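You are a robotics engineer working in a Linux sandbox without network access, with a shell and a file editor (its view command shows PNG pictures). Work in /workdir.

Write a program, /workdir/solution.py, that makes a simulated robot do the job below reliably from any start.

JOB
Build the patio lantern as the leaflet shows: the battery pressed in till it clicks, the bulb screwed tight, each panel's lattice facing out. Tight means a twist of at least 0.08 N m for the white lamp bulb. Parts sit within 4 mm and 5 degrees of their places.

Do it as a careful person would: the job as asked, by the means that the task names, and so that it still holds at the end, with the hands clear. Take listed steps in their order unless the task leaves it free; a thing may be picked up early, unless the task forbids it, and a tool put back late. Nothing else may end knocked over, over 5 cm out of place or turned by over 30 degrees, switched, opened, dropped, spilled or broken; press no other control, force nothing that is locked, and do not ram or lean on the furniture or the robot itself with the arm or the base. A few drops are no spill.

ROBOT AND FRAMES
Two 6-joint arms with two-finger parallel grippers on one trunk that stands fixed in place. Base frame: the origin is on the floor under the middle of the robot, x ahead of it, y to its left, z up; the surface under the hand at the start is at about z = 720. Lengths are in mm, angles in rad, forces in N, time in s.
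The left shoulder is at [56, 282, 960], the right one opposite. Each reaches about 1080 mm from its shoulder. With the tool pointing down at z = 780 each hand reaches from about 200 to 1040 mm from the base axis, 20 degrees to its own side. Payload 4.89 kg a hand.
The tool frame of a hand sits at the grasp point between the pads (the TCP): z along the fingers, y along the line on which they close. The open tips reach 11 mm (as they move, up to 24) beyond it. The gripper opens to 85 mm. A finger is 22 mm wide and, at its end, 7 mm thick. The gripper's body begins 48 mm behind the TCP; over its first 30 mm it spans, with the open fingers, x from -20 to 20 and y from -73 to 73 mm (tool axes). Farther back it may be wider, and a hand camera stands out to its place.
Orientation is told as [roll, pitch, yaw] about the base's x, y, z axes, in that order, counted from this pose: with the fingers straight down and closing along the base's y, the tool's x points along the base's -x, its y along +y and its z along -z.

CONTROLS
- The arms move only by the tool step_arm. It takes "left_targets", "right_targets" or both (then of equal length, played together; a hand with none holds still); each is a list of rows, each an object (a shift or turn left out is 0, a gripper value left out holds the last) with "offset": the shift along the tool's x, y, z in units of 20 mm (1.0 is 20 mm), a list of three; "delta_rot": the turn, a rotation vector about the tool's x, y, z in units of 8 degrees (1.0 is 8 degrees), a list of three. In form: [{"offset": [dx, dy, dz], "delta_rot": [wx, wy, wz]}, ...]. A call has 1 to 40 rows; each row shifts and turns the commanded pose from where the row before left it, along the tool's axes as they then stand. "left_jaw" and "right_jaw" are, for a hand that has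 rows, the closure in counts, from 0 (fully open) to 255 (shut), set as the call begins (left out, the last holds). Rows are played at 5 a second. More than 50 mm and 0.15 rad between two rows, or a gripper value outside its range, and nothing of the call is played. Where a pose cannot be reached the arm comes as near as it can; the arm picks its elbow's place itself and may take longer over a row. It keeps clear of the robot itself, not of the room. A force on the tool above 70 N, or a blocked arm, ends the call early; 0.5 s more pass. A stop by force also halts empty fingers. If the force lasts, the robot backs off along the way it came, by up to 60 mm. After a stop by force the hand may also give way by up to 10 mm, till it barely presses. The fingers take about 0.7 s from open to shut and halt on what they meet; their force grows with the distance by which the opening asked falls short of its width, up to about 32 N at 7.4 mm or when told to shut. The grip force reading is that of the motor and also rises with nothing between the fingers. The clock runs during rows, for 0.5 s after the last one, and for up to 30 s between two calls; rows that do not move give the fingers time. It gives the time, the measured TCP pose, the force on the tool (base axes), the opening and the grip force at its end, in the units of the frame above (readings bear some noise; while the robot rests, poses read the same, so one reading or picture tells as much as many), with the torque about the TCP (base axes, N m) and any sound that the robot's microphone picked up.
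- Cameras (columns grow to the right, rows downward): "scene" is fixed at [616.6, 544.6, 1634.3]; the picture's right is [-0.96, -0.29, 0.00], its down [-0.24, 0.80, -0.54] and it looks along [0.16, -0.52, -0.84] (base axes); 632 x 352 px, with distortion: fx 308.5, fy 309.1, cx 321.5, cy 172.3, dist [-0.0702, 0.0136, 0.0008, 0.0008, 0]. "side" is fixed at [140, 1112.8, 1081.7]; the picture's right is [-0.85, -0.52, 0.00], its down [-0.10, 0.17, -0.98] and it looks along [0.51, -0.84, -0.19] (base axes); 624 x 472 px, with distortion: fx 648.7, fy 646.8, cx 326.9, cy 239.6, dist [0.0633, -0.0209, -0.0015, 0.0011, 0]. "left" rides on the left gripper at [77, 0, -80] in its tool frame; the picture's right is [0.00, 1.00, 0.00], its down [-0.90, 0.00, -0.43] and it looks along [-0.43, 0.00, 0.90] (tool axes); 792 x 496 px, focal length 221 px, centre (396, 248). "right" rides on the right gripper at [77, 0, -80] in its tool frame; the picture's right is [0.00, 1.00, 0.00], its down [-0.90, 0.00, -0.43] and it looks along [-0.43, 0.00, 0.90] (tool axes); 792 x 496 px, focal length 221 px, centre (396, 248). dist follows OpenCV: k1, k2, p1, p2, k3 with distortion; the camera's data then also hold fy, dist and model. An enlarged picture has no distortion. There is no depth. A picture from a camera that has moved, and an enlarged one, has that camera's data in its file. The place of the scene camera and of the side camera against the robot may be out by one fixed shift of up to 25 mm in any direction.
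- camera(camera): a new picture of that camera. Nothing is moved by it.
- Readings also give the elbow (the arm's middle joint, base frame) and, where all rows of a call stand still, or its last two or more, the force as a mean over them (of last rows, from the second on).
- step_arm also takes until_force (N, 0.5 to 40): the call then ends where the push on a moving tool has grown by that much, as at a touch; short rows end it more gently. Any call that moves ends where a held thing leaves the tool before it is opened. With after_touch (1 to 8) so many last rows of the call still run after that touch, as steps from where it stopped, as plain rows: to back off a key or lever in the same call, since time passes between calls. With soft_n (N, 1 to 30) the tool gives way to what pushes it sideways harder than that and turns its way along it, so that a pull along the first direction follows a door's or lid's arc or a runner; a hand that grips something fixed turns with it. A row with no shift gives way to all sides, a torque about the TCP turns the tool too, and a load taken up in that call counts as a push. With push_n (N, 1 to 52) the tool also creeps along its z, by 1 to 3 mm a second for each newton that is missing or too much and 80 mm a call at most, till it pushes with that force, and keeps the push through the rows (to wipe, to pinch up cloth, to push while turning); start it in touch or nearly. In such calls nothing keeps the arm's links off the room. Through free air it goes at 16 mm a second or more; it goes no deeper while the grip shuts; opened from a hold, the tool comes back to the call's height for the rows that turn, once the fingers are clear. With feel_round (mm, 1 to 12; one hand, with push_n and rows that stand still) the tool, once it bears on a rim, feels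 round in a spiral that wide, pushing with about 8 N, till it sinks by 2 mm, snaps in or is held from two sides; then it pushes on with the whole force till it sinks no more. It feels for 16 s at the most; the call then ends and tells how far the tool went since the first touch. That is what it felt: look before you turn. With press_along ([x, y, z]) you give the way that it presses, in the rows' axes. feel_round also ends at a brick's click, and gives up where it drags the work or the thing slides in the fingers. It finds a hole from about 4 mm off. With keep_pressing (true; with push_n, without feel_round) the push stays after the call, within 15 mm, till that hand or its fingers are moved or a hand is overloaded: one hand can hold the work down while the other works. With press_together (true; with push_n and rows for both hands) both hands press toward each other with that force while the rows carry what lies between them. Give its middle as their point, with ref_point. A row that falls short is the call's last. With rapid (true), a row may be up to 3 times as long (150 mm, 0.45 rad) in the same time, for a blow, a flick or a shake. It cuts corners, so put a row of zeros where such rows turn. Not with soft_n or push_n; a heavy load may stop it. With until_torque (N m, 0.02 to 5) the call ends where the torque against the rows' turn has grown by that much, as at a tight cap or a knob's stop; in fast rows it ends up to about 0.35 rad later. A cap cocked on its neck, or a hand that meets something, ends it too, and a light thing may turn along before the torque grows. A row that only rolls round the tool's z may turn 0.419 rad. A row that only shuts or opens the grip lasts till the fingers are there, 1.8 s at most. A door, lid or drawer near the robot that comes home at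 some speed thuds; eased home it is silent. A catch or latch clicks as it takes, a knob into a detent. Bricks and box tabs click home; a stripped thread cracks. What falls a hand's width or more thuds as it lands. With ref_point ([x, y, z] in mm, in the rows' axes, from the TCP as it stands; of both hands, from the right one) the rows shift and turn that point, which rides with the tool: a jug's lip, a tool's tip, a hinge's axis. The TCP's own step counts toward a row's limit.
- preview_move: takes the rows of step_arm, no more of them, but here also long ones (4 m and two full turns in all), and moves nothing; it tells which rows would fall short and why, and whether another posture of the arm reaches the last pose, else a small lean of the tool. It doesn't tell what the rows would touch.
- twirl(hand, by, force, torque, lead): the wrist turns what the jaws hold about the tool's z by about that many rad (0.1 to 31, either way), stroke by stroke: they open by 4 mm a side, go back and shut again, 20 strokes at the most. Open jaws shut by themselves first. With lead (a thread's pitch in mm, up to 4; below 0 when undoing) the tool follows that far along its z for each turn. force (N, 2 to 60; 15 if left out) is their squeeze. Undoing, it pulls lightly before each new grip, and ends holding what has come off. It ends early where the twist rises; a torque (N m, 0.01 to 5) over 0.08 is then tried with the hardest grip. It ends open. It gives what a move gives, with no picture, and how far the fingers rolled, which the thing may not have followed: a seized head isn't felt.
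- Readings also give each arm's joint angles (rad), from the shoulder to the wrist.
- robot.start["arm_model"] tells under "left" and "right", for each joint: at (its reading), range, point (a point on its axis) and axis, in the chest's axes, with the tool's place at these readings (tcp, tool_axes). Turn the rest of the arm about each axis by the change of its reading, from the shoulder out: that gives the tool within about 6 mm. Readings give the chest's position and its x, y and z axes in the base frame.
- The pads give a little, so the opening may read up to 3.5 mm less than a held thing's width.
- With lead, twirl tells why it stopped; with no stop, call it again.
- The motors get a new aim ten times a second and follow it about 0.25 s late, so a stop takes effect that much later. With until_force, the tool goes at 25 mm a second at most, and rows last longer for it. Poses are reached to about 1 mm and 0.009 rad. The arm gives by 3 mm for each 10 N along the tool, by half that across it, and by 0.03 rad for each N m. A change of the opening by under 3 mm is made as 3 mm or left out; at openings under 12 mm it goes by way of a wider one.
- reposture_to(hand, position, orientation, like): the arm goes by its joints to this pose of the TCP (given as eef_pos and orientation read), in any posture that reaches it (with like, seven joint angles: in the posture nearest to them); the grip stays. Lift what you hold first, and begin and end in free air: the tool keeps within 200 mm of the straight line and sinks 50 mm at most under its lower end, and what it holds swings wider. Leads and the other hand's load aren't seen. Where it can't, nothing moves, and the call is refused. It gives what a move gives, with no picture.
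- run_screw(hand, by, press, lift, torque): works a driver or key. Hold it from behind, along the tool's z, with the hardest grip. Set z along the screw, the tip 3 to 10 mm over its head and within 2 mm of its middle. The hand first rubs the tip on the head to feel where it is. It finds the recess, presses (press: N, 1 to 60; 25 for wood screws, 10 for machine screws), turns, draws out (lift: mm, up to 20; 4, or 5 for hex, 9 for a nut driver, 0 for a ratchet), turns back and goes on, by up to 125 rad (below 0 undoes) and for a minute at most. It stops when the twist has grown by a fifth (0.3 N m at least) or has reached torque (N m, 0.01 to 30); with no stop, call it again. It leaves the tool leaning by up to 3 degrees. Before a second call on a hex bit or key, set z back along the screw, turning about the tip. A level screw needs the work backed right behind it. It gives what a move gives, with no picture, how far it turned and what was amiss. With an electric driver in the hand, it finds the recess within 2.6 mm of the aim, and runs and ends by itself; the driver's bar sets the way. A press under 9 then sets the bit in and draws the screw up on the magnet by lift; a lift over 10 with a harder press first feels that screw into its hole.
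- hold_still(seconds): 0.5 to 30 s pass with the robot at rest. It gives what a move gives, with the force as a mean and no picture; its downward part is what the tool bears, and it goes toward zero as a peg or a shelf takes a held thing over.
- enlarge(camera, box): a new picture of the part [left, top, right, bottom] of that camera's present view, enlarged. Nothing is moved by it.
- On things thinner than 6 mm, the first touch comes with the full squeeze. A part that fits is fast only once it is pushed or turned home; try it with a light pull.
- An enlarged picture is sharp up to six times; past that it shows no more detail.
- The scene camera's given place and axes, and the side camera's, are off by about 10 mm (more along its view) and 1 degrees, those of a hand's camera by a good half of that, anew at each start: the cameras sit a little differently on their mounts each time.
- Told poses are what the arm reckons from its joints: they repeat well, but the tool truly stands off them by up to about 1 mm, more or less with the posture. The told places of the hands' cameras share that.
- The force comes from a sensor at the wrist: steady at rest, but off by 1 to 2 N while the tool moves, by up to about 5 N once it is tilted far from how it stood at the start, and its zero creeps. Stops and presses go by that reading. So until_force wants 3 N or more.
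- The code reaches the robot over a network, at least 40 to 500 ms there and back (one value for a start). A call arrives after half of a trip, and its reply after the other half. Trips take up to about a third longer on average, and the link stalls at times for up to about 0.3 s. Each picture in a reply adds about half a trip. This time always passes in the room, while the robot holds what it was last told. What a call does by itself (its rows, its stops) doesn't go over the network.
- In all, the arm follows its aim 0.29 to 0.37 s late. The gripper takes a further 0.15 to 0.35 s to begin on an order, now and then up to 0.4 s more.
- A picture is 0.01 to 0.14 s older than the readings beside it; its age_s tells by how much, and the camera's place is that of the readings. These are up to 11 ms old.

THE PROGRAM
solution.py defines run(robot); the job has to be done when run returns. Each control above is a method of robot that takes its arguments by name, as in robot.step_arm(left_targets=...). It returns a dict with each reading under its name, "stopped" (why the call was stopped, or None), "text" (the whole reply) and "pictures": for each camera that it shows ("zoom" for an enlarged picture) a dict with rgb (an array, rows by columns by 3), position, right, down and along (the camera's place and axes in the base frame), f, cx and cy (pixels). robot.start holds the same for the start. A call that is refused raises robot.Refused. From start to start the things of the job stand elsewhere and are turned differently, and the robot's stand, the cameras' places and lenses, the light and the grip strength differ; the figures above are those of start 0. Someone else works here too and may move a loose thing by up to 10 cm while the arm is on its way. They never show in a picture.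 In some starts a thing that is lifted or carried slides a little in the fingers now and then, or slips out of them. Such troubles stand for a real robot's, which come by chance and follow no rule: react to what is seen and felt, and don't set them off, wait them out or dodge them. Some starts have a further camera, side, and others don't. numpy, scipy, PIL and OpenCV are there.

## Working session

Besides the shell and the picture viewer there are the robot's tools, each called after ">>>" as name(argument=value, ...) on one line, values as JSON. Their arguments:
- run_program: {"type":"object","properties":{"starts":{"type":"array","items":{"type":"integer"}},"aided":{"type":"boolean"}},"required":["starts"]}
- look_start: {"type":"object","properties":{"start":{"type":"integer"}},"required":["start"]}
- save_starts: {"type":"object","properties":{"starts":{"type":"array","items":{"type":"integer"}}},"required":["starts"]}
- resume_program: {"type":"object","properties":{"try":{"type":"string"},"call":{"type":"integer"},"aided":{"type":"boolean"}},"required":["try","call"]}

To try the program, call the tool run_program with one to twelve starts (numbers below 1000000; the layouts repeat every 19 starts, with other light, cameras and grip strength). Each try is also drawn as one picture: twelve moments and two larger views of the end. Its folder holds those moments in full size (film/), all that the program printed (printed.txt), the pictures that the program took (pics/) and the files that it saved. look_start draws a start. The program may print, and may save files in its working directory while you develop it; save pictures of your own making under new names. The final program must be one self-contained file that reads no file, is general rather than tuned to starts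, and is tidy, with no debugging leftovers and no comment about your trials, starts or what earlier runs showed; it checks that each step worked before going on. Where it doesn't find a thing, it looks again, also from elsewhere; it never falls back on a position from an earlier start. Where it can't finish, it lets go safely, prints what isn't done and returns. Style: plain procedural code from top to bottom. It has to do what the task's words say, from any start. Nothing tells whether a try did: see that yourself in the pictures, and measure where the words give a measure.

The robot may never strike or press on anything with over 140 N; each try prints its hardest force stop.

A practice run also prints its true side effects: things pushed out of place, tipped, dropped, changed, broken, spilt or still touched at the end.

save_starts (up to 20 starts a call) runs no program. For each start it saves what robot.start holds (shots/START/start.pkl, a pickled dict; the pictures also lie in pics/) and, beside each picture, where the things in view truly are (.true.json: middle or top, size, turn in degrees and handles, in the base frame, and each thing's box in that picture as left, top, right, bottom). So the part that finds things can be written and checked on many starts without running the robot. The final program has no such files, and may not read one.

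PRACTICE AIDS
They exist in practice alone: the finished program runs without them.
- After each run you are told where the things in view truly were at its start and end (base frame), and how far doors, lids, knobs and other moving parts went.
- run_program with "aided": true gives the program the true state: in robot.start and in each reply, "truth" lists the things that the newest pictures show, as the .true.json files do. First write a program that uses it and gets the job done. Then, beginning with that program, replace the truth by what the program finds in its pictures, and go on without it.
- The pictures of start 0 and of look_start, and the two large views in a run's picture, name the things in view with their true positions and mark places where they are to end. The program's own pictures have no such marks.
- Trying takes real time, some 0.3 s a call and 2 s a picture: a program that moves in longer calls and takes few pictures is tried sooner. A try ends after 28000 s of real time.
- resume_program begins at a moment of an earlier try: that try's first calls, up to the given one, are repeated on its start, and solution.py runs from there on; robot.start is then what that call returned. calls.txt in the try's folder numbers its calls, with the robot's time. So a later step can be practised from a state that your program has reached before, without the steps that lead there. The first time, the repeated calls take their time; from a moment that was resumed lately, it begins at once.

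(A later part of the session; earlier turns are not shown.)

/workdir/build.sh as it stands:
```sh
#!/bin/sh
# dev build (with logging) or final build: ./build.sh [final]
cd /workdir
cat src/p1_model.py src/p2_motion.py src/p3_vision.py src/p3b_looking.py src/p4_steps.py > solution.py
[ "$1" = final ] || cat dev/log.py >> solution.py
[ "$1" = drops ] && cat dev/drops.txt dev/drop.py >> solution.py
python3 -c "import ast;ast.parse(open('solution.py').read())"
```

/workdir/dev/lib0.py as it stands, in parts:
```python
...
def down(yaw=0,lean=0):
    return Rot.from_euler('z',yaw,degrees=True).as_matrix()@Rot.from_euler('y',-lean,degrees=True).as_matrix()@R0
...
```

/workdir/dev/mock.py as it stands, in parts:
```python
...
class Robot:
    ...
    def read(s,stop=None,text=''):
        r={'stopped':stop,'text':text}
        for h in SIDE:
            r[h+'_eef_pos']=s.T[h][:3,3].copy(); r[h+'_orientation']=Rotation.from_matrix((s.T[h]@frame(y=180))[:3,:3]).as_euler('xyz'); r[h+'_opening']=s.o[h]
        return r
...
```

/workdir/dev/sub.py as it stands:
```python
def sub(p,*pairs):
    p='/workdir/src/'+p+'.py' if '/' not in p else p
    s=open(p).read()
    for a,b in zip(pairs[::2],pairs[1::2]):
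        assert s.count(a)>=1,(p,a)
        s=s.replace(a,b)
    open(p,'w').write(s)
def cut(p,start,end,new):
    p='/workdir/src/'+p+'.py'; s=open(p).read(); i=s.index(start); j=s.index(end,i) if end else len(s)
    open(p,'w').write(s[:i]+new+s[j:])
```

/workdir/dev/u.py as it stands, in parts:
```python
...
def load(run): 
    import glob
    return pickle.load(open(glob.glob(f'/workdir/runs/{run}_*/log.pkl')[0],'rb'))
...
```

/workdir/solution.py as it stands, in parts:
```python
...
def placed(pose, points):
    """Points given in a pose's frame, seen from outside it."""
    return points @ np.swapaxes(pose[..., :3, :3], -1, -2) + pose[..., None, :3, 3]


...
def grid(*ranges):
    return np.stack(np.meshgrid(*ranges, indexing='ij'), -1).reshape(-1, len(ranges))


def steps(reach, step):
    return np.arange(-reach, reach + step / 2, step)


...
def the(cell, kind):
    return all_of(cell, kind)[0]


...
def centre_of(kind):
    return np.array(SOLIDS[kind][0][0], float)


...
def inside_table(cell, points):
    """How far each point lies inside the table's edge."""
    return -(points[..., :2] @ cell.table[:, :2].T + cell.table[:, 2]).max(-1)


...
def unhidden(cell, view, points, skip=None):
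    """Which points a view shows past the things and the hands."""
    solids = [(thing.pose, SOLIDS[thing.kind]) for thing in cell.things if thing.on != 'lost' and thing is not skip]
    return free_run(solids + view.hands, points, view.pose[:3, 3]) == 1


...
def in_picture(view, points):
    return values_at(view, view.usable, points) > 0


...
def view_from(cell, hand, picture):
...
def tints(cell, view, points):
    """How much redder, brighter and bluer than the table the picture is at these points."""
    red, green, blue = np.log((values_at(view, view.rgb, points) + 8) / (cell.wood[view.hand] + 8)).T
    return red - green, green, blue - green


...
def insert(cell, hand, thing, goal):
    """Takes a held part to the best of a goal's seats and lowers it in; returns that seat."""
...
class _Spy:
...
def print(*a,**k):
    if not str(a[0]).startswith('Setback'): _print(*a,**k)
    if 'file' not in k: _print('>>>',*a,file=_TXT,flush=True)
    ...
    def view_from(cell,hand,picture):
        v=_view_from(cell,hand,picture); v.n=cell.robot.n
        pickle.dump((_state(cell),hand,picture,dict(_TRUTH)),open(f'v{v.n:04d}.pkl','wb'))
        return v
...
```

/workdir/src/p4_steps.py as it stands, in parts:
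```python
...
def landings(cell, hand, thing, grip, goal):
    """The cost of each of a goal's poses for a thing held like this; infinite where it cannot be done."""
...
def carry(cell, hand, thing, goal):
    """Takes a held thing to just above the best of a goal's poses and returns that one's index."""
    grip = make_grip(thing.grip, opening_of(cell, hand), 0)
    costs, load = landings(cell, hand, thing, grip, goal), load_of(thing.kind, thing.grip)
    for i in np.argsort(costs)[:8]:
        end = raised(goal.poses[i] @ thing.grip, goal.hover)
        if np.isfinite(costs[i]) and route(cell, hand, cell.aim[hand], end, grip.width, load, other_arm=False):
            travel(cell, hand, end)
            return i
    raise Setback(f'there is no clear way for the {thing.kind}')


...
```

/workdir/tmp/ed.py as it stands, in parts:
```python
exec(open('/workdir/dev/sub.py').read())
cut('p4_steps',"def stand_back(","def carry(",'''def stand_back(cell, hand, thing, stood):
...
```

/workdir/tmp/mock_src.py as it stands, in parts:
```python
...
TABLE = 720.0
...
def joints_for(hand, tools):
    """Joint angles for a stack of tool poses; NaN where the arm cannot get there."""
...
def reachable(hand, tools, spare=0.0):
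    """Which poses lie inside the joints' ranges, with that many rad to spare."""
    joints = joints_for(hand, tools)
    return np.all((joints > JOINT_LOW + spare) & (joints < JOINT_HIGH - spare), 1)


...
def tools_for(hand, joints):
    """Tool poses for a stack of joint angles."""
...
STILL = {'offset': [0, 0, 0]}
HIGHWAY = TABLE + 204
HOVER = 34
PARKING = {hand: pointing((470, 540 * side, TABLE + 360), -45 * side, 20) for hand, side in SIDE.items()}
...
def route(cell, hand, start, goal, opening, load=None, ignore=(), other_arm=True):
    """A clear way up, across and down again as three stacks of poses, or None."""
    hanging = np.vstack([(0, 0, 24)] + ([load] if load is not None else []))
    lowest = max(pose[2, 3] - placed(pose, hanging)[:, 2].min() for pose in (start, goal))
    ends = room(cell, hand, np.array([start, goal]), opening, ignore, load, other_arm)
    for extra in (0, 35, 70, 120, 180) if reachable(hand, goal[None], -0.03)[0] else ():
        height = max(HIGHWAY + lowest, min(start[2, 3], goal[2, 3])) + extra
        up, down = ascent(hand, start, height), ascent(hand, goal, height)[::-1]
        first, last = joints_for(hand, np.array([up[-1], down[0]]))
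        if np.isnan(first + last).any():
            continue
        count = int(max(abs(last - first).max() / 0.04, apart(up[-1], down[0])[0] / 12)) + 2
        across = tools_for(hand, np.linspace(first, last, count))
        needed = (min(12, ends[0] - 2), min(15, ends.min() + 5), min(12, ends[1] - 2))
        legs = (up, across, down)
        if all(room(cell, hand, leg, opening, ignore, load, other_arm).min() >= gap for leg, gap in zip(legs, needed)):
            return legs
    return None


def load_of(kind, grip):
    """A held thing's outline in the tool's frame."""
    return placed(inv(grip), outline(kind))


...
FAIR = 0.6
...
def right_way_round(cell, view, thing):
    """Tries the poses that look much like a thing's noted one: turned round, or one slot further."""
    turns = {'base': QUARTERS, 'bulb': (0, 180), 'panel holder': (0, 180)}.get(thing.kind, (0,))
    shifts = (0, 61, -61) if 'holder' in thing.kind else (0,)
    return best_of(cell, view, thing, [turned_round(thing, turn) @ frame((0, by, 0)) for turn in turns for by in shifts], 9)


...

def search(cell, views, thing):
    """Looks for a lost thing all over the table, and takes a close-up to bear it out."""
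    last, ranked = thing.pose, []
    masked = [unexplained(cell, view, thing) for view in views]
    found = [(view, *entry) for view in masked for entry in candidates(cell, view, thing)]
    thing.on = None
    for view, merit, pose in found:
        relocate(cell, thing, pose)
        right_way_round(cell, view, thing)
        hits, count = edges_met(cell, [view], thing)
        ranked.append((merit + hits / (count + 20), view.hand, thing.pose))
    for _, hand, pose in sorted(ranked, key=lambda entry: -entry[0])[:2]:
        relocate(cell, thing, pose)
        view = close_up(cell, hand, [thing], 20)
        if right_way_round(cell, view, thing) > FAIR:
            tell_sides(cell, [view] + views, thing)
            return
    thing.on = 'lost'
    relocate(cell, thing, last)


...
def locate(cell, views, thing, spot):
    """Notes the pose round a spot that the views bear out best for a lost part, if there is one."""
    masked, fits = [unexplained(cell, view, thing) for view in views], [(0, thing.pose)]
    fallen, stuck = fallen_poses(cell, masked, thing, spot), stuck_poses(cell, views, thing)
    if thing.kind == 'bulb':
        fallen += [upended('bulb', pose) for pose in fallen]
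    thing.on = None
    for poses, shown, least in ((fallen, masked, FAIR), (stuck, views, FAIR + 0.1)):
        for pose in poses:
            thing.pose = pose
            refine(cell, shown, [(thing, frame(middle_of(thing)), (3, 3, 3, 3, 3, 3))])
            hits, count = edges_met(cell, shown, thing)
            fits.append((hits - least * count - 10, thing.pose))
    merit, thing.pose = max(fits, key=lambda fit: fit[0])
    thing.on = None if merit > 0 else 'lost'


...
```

```bash
cd /workdir && ./build.sh final && cat dev/vu.py | head -30; cat > tmp/tint.py <<'E'
import sys,glob,pickle
sys.path.insert(0,'/workdir')
exec(open('/workdir/solution.py').read())
np.set_printoptions(precision=2,suppress=True,linewidth=170)
for d in sorted(glob.glob('runs/025_start*'))+sorted(glob.glob('runs/023_start*')):
    for f in sorted(glob.glob(d+'/v*.pkl'))[18:40]:
        cell,hand,pic,truth=pickle.load(open(f,'rb'))
        b=the(cell,'battery')
        if b.on is None and pic['f']>500 and hand in cell.wood:
            v=view_from(cell,hand,pic)
            pts=placed(b.pose,centre_of('battery')+grid(steps(24,4),steps(6,3),steps(12,4)))
            if in_picture(v,pts).all() and unhidden(cell,v,pts,b).all():
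                r,g,bl=tints(cell,v,pts)
                print(d[5:],hand,'bat redder',np.percentile(r,[10,50,90]),'bright',np.percentile(g,[10,50,90]),'bluer',np.percentile(bl,[10,50,90]),end=' ')
                break
    for f in sorted(glob.glob(d+'/v*.pkl'))[:3]:
        cell,hand,pic,truth=pickle.load(open(f,'rb'))
        if hand in cell.wood and pic['f']<500:
            v=view_from(cell,hand,pic); s=grid(np.arange(330,1200,10.),np.arange(-900,900,10.),[720]); e=inside_table(cell,s); s=s[(e<-5)&(e>-80)&in_picture(v,s)]
            if len(s):
                r,g,bl=tints(cell,v,s); print('| floor',np.median(r).round(2),np.median(g).round(2),np.median(bl).round(2),end='')
    print()
E
python3 tmp/tint.py
```

```text
# offline vision helpers
import sys,pickle,glob,time,json,copy
from PIL import Image
exec(''.join(open(f'/workdir/src/{f}.py').read() for f in ('p1_model','p2_motion','p3_vision','p3b_looking','p4_steps')))
np.set_printoptions(precision=2,suppress=True,linewidth=170)
def overlay(cell,view,things,reach=.8):
    im=np.clip(view.rgb,0,255).astype(np.uint8).copy()
    for t in things:
        e=edges_seen(cell,view,t)
        if not len(e): continue
        _,m,sc=match_edges(view,e,reach)
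        for q,mm,s in zip(pixels(view,e[:,:3]),m,sc): cv2.circle(im,(int((q[0]-.5)*8),int((q[1]-.5)*8)),9,(0,255,0) if abs(mm)<.4+.8*s else (255,0,0),-1,cv2.LINE_AA,3)
    return im
def show(ims,cols=2,scale=1.):
    sys.path.insert(0,'/workdir/dev'); from mont import mont; mont(ims,'/workdir/tmp/m.png',cols,scale)
NAMES={'base':'lantern base','battery':'green battery pack','bulb':'white lamp bulb','post':'grooved post','panel':'lattice panel','roof':'lantern roof','post holder':'post holder','panel holder':'panel holder','leaflet':'leaflet'}
def shot(run,n):
    c,h,p,T=pickle.load(open(glob.glob(f'/workdir/runs/{run}')[0]+f'/v{n:04d}.pkl','rb')); v=view_from(c,h,p); v.n=n; v.truth=T
    return c,v
def soft(c,views,t):
    tot=n=0
    for v in views:
        e=edges_seen(c,v,t)
        if len(e):
            _,m,s=match_edges(v,e,1.2); tot+=np.nansum(np.exp(-.5*(m/(.15+.4*s))**2)); n+=len(e)
    return tot/max(n,1)
def tune(data,setm,p,step,fit,rounds=3):
    def f(p):
        setm(p); r=[]
        for c,vs,t in data:
025_start62 right bat redder [-0.58 -0.46 -0.23] bright [-0.76  0.34  0.39] bluer [-0.15  0.2   0.21] | floor 0.19 -1.01 0.01
025_start63 left bat redder [-1.19 -1.14 -0.21] bright [0.05 0.07 0.31] bluer [0.01 0.03 0.17] | floor 0.19 -0.85 0.02
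025_start64 right bat redder [-1.25 -1.07 -0.18] bright [-0.59  0.22  0.47] bluer [-0.14 -0.01  0.16] | floor 0.18 -0.84 0.03
025_start65 right bat redder [-1.26 -1.16 -0.57] bright [-0.78  0.01  0.22] bluer [-0.12 -0.01  0.12] | floor 0.18 -0.84 0.01
025_start66 right bat redder [-1.14 -0.94 -0.16] bright [-0.16  0.09  0.33] bluer [0.01 0.08 0.17] | floor 0.19 -0.91 0.02
025_start67 left bat redder [-0.96 -0.54 -0.07] bright [0.11 0.21 0.37] bluer [0.05 0.12 0.17] | floor 0.2 -0.83 0.02
025_start68 left bat redder [-1.15 -1.1  -0.09] bright [0.08 0.1  0.34] bluer [-0.    0.01  0.15] | floor -0.07 -0.35 0.21
025_start69 right bat redder [-1.18 -1.11 -0.19] bright [0.01 0.04 0.34] bluer [0.   0.02 0.15] | floor 0.11 -0.61 0.03
025_start70 right bat redder [-1.32 -1.24 -0.68] bright [-0.25  0.02  0.21] bluer [-0.01  0.01  0.13] | floor 0.18 -0.92 0.0
025_start71 right bat redder [-1.27 -0.76 -0.06] bright [-0.25  0.11  0.26] bluer [-0.04  0.01  0.16] | floor -0.04 -0.43 0.19
025_start72 right bat redder [-1.27 -1.16 -0.39] bright [0.11 0.14 0.36] bluer [-0.02  0.    0.15] | floor 0.19 -0.86 0.01
025_start73 right bat redder [-1.1  -0.97 -0.58] bright [-0.08  0.06  0.25] bluer [0.02 0.07 0.15] | floor 0.19 -0.89 -0.01
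023_start44 left bat redder [-1.23 -1.16 -0.18] bright [0.14 0.15 0.39] bluer [0.01 0.02 0.18] | floor 0.18 -0.76 0.03
023_start45 right bat redder [-1.27 -1.05 -0.27] bright [-0.86 -0.06  0.24] bluer [-0.14 -0.01  0.13] | floor 0.18 -0.83 0.03
023_start46 right bat redder [-1.28 -1.22 -0.6 ] bright [-0.74  0.07  0.29] bluer [-0.13 -0.01  0.13] | floor 0.18 -0.72 0.02
023_start47 right bat redder [-1.13 -0.93 -0.17] bright [-0.22  0.    0.23] bluer [0.02 0.07 0.17] | floor 0.18 -0.81 0.04
023_start48 right bat redder [-1.1  -1.03 -0.49] bright [-0.01  0.02  0.21] bluer [0.02 0.03 0.13] | floor 0.19 -0.77 0.02
023_start49 left bat redder [-1.13 -1.07 -0.15] bright [-0.01  0.01  0.28] bluer [0.01 0.02 0.15] | floor -0.07 -0.4 0.21
023_start50 right bat redder [-1.12 -1.01 -0.16] bright [0.08 0.09 0.37] bluer [-0.    0.02  0.13] | floor 0.1 -0.55 0.04
023_start51 right bat redder [-1.34 -1.26 -0.69] bright [-0.25 -0.04  0.16] bluer [-0.01  0.01  0.12] | floor 0.19 -0.9 0.0
023_start52 right bat redder [-1.27 -0.78 -0.11] bright [-0.13  0.22  0.48] bluer [-0.04  0.01  0.18] | floor -0.07 -0.33 0.2
023_start53 right bat redder [-1.27 -1.2  -0.35] bright [0.05 0.08 0.27] bluer [-0.01  0.01  0.15] | floor 0.18 -0.71 0.0
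023_start54 right bat redder [-1.09 -0.96 -0.58] bright [-0.12 -0.02  0.18] bluer [0.02 0.07 0.16] | floor 0.18 -0.88 -0.0
023_start55 right bat redder [-1.24 -1.05 -0.32] bright [-0.4   0.05  0.27] bluer [-0.05  0.03  0.15] | floor 0.19 -0.93 0.02
```

```bash
cd /workdir && cp -r src tmp/src_026 && cat > tmp/e.py <<'E'
exec(open('/workdir/dev/sub.py').read())
sub('p2_motion','''HIGHWAY = TABLE + 204
''','''LOW_LANES, HIGH_LANES = (62, 100, 140), (204, 240, 275, 325, 385)  # how far above the table a load may cross it
''',
'''    """A clear way up, across and down again as three stacks of poses, or None."""
''','''    """A clear way up, across and down again as three stacks of poses, or None. A small load is kept low."""
''',
'''    for extra in (0, 35, 70, 120, 180) if reachable(hand, goal[None], -0.03)[0] else ():
        height = max(HIGHWAY + lowest, min(start[2, 3], goal[2, 3])) + extra
''','''    small = load is not None and np.ptp(load, axis=0).max() < 100
    for lane in LOW_LANES * small + HIGH_LANES if reachable(hand, goal[None], -0.03)[0] else ():
        height = max(TABLE + lane + lowest, min(start[2, 3], goal[2, 3]) + lane - HIGH_LANES[0])
''',
'''        across = tools_for(hand, np.linspace(first, last, count))
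''','''        across = tools_for(hand, np.linspace(first, last, count))
        if lane in LOW_LANES:
            across[:, :3, 3] = np.linspace(up[-1, :3, 3], down[0, :3, 3], count)
''')
sub('p4_steps','''    costs, load = landings(cell, hand, thing, grip, goal), load_of(thing.kind, thing.grip)
    for i in np.argsort(costs)[:8]:''','''    costs, load = landings(cell, hand, thing, grip, goal), load_of(thing.kind, thing.grip)
    costs += 6 * np.nan_to_num(abs(joints_for(hand, goal.poses @ thing.grip) - joints_for(hand, cell.aim[hand][None]))).max(1)
    for i in np.argsort(costs)[:8]:''')
sub('p3b_looking','''def search(cell, views, thing):''','''def off_colour(cell, views, thing):
    """Whether what is taken for the battery is green in none of the views."""
    points = placed(thing.pose, centre_of(thing.kind) + grid(steps(24, 4), steps(6, 3), steps(12, 4)))
    return thing.kind == 'battery' and all(np.percentile(tints(cell, view, points)[0], 15) > -0.35 for view in views)


def search(cell, views, thing):''',
'''        if right_way_round(cell, view, thing) > FAIR:
''','''        if right_way_round(cell, view, thing) > FAIR and not off_colour(cell, [view], thing):
''',
'''            fits.append((hits - least * count - 10, thing.pose))
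''','''            if not off_colour(cell, views, thing):
                fits.append((hits - least * count - 10, thing.pose))
''')
E
python3 tmp/e.py; grep -n HIGHWAY src/*.py dev/*.py; ./build.sh; cat dev/mock.py | head -120
```

```text
# kinematic mock: belief = truth; checks planning and code paths.  usage: mock.py scenario seeds
import sys,pickle,time,traceback,inspect
exec(compile(''.join(open(f'/workdir/src/{f}.py').read() for f in ('p1_model','p2_motion','p3_vision','p3b_looking','p4_steps')),'/workdir/tmp/mock_src.py','exec'))
open('/workdir/tmp/mock_src.py','w').write(''.join(open(f'/workdir/src/{f}.py').read() for f in ('p1_model','p2_motion','p3_vision','p3b_looking','p4_steps')))
np.set_printoptions(precision=0,suppress=True,linewidth=170)
LAY=pickle.load(open('/workdir/dev/layouts.pkl','rb')); G=SimpleNamespace(); _pr=print
def print(*a): G.log.append(' '.join(map(str,a)))
class Robot:
    class Refused(Exception): pass
    def __init__(s):
        s.T={'left':pointing((650,268,1033)),'right':pointing((681,-283,1020))}; s.o={'left':85.,'right':85.}; s.t=0; s.w=0; s.start=s.read()
    def read(s,stop=None,text=''):
        r={'stopped':stop,'text':text}
        for h in SIDE:
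            r[h+'_eef_pos']=s.T[h][:3,3].copy(); r[h+'_orientation']=Rotation.from_matrix((s.T[h]@frame(y=180))[:3,:3]).as_euler('xyz'); r[h+'_opening']=s.o[h]
        return r
    def step_arm(s,**k):
        h='left' if 'left_targets' in k else 'right'; c=G.cell; th=held_by(c,h); s.t+=1+.2*len(k[h+'_targets'])
        assert 1<=len(k[h+'_targets'])<=40
        if h+'_jaw' in k: s.o[h]=max(85*(1-k[h+'_jaw']/255),s.w if k[h+'_jaw']==255 else 0)
        for r in k[h+'_targets']:
            d=np.r_[np.array(r.get('offset',[0,0,0]))*20,np.radians(8)*np.array(r.get('delta_rot',[0,0,0]))]
            if norm(d[:3])>50 or norm(d[3:])>(.419 if not d[:5].any() else .15): raise s.Refused('row too long')
            T=s.T[h]@screw(d)
            if not reachable(h,T[None],-.035)[0]: return s.read(None,'out of reach')
            s.T[h]=T
            if th and G.drop and G.drop(c,h,th,T): s.o[h]=0; return s.read()
            if k.get('until_force',99)<6 and 'line_up' not in [f.function for f in inspect.stack(0)[:6]]:
                if th: p=placed(T@inv(th.grip),outline(th.kind)); o=[x for x in besides(c,th)]
                else: p=placed(T,np.array([(x,y*(s.o[h]/2+3),tip_reach(s.o[h])) for y in(1,-1) for x in (11,-11)]))+(0,0,1.5); o=c.things
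                if (p[:,2]-heights(c,p,o)).min()<0: return s.read('force')
        return s.read(None,'heard: snap' if 'push_n' in k else '')
    def twirl(s,**k): return s.read(None,'rose to the torque')
def true_pose(t):
    if t.number in G.true: relocate(G.cell,t,G.true.pop(t.number))
def find(cell,things,hands=None):
    for t in things:
        if t.on=='lost':
            if t.kind in SEATS and not held_by(cell,cell.hand):
                park(cell,OTHER[cell.hand]); spot=middle_of(t)*(1,1,0)+(TABLE+50)*UP; n=0
                for yaw,lean,height in ((-70,25,1020),(0,28,1020),(70,25,1020),(0,-5,1060)):
                    tool=vantage(cell,cell.hand,spot,yaw*SIDE[cell.hand],lean,height)
                    if tool is not None: travel(cell,cell.hand,tool); n+=1
                if n<3: print('views',n)
            else: man_lookout(cell,LOOKOUTS[0])
            true_pose(t); t.on=None
def survey(cell): find(cell,[t for t in cell.things if t.on=='lost' and not t.tries])
def look_at(cell,hand,thing,*a):
    m=thing.on or thing
    if G.mover: G.mover(cell,m)
    if m.number in G.true: m.on='lost'; raise Setback(f'the {m.kind} is not where it was')
def look_at_load(cell,hand,thing,host=None):
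    if host:
        if cell.watcher is None: print('no watcher',thing.kind)
        look_at(cell,hand,host)
def hangs_loose(*a): return False
def look_with_both(*a): return [1,1]
def fit_with_host(*a): return [1,1]
def parts_amiss(*a): return []
def look_at_grooves(*a): pass
def lower_in(cell,hand,thing,host,seat): return glide(cell,hand,host.pose@seat@thing.grip,5)
run_down_grooves=lower_in
_co=close_on
def close_on(cell,hand,thing,grip):
    cell.robot.w=grip.width-.5; G.z0=cell.aim[hand][2,3]; _co(cell,hand,thing,grip); G.picks.append(thing.kind); G.fresh=True
_su=set_up
def set_up(robot):
    c=G.cell=_su(robot); c.table,th=LAY[G.layout]; c.calibrated=set(SIDE)
    for i,t in enumerate(c.things): t.number=i
    for t,(k,P) in zip(c.things,th):
        t.pose=P.copy()
        if t.on=='lost': t.on=None
    return c
_sl=slide
def slide(*a): print('slide'); _sl(*a)
def rest(c,t,P):
    p=placed(P,outline(t.kind)); return raised(P,-(p[:,2]-heights(c,p,besides(c,t))).min())
def fallen(c,t,P,rng):
    """a flat pose near where it fell, not straddling anything"""
    for _ in range(300):
        A=RESTING[t.kind][0][0] if t.kind!='roof' else frame()
        if t.kind=='panel' and rng.random()<.5: A=frame(y=180)@A
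        at=P[:3,3]*(1,1,0)+np.r_[rng.normal(0,{'roof':8,'battery':20,'bulb':50}.get(t.kind,70),2),0]
        if t.kind=='panel':
            at=P[:3,3]*(1,1,0)+P[:3,1]*rng.choice([-1,1])*rng.uniform(70,95)+np.r_[rng.normal(0,12,2),0]; yaw=heading(P)+rng.normal(0,10)+180*rng.integers(2)
        else: yaw=rng.uniform(0,360)
        Q=rest(c,t,frame(at,z=yaw)@A); o=SimpleNamespace(kind=t.kind,pose=Q); m=middle_of(o); low=placed(Q,outline(t.kind))[:,2].min()
        if low>TABLE+40 or inside_table(c,m)<10: continue
        if abs(heights(c,m[None],besides(c,t))[0]-low)<1: return Q
        if t.kind in SLOTS:   # ramp
            p=placed(Q,outline(t.kind)); on=p[abs(heights(c,p,besides(c,t))-p[:,2])<1]; d=(on.mean(0)-m)*(1,1,0); d/=norm(d)+1e-9
            if t.kind=='post': d=Q[:3,2]*np.sign(Q[:3,2]@d)
            piv=on[np.argmin(on@d)]; L=((piv-p)@d).max()
            if L>60:
                ax=np.cross(d,UP); Q=frame(piv)@screw(np.r_[0,0,0,ax*np.arcsin((low-TABLE)/L)])@frame(-piv)@Q
                if gaps(placed(Q,outline(t.kind))+3*UP,besides(c,t)).min()>0: return Q
    return None
def one(scen,seed):
    rng=np.random.default_rng(seed); G.layout=sorted(LAY)[seed%len(LAY)]; G.log=[]; G.true={}; G.picks=[]; G.drop=G.mover=None; R=Robot()
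    if scen.startswith('drop'):
        kinds=scen.split(':')[1].split(','); kind=kinds[rng.integers(len(kinds))]; nth=rng.integers(1,{'post':5,'panel':5,'roof':2}.get(kind,3))
        def drop(c,h,t,T):
            if t.kind==kind and G.picks.count(kind)==nth and T[2,3]>G.z0+35:
                G.drop=None; Q=fallen(c,t,T@inv(t.grip),rng)
                if Q is None: print('no fall'); return False
                G.true[t.number]=Q; print(f'DROP {kind}#{nth} at {middle_of(SimpleNamespace(kind=kind,pose=Q))}'); return True
        G.drop=drop
    if scen.startswith('move'):
        kind=scen.split(':')[1]; skip=[int(scen.split(':')[2]) if scen.count(':')>1 else 0]
        def mover(c,t):
            if t.kind==kind:
                skip[0]-=1
                if skip[0]>=0: return
                for _ in range(200):
                    a=rng.uniform(0,360); Q=shifted(turned_round(t,rng.uniform(-20,20)),frame(z=a)[:3,0]*rng.uniform(60,100))
                    p=placed(Q,outline(t.kind))
                    if gaps(placed(line(t.pose,Q,20)[1:],outline(t.kind)),[o for o in besides(c,t) if o.on is not t]).min()>5 and inside_table(c,p).min()>10: break
                else: print('no move'); Q=t.pose
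                G.mover=None; G.true[t.number]=Q; print(f'MOVE {kind} {t.pose[:2,3]}->{Q[:2,3]}')
        G.mover=mover
```

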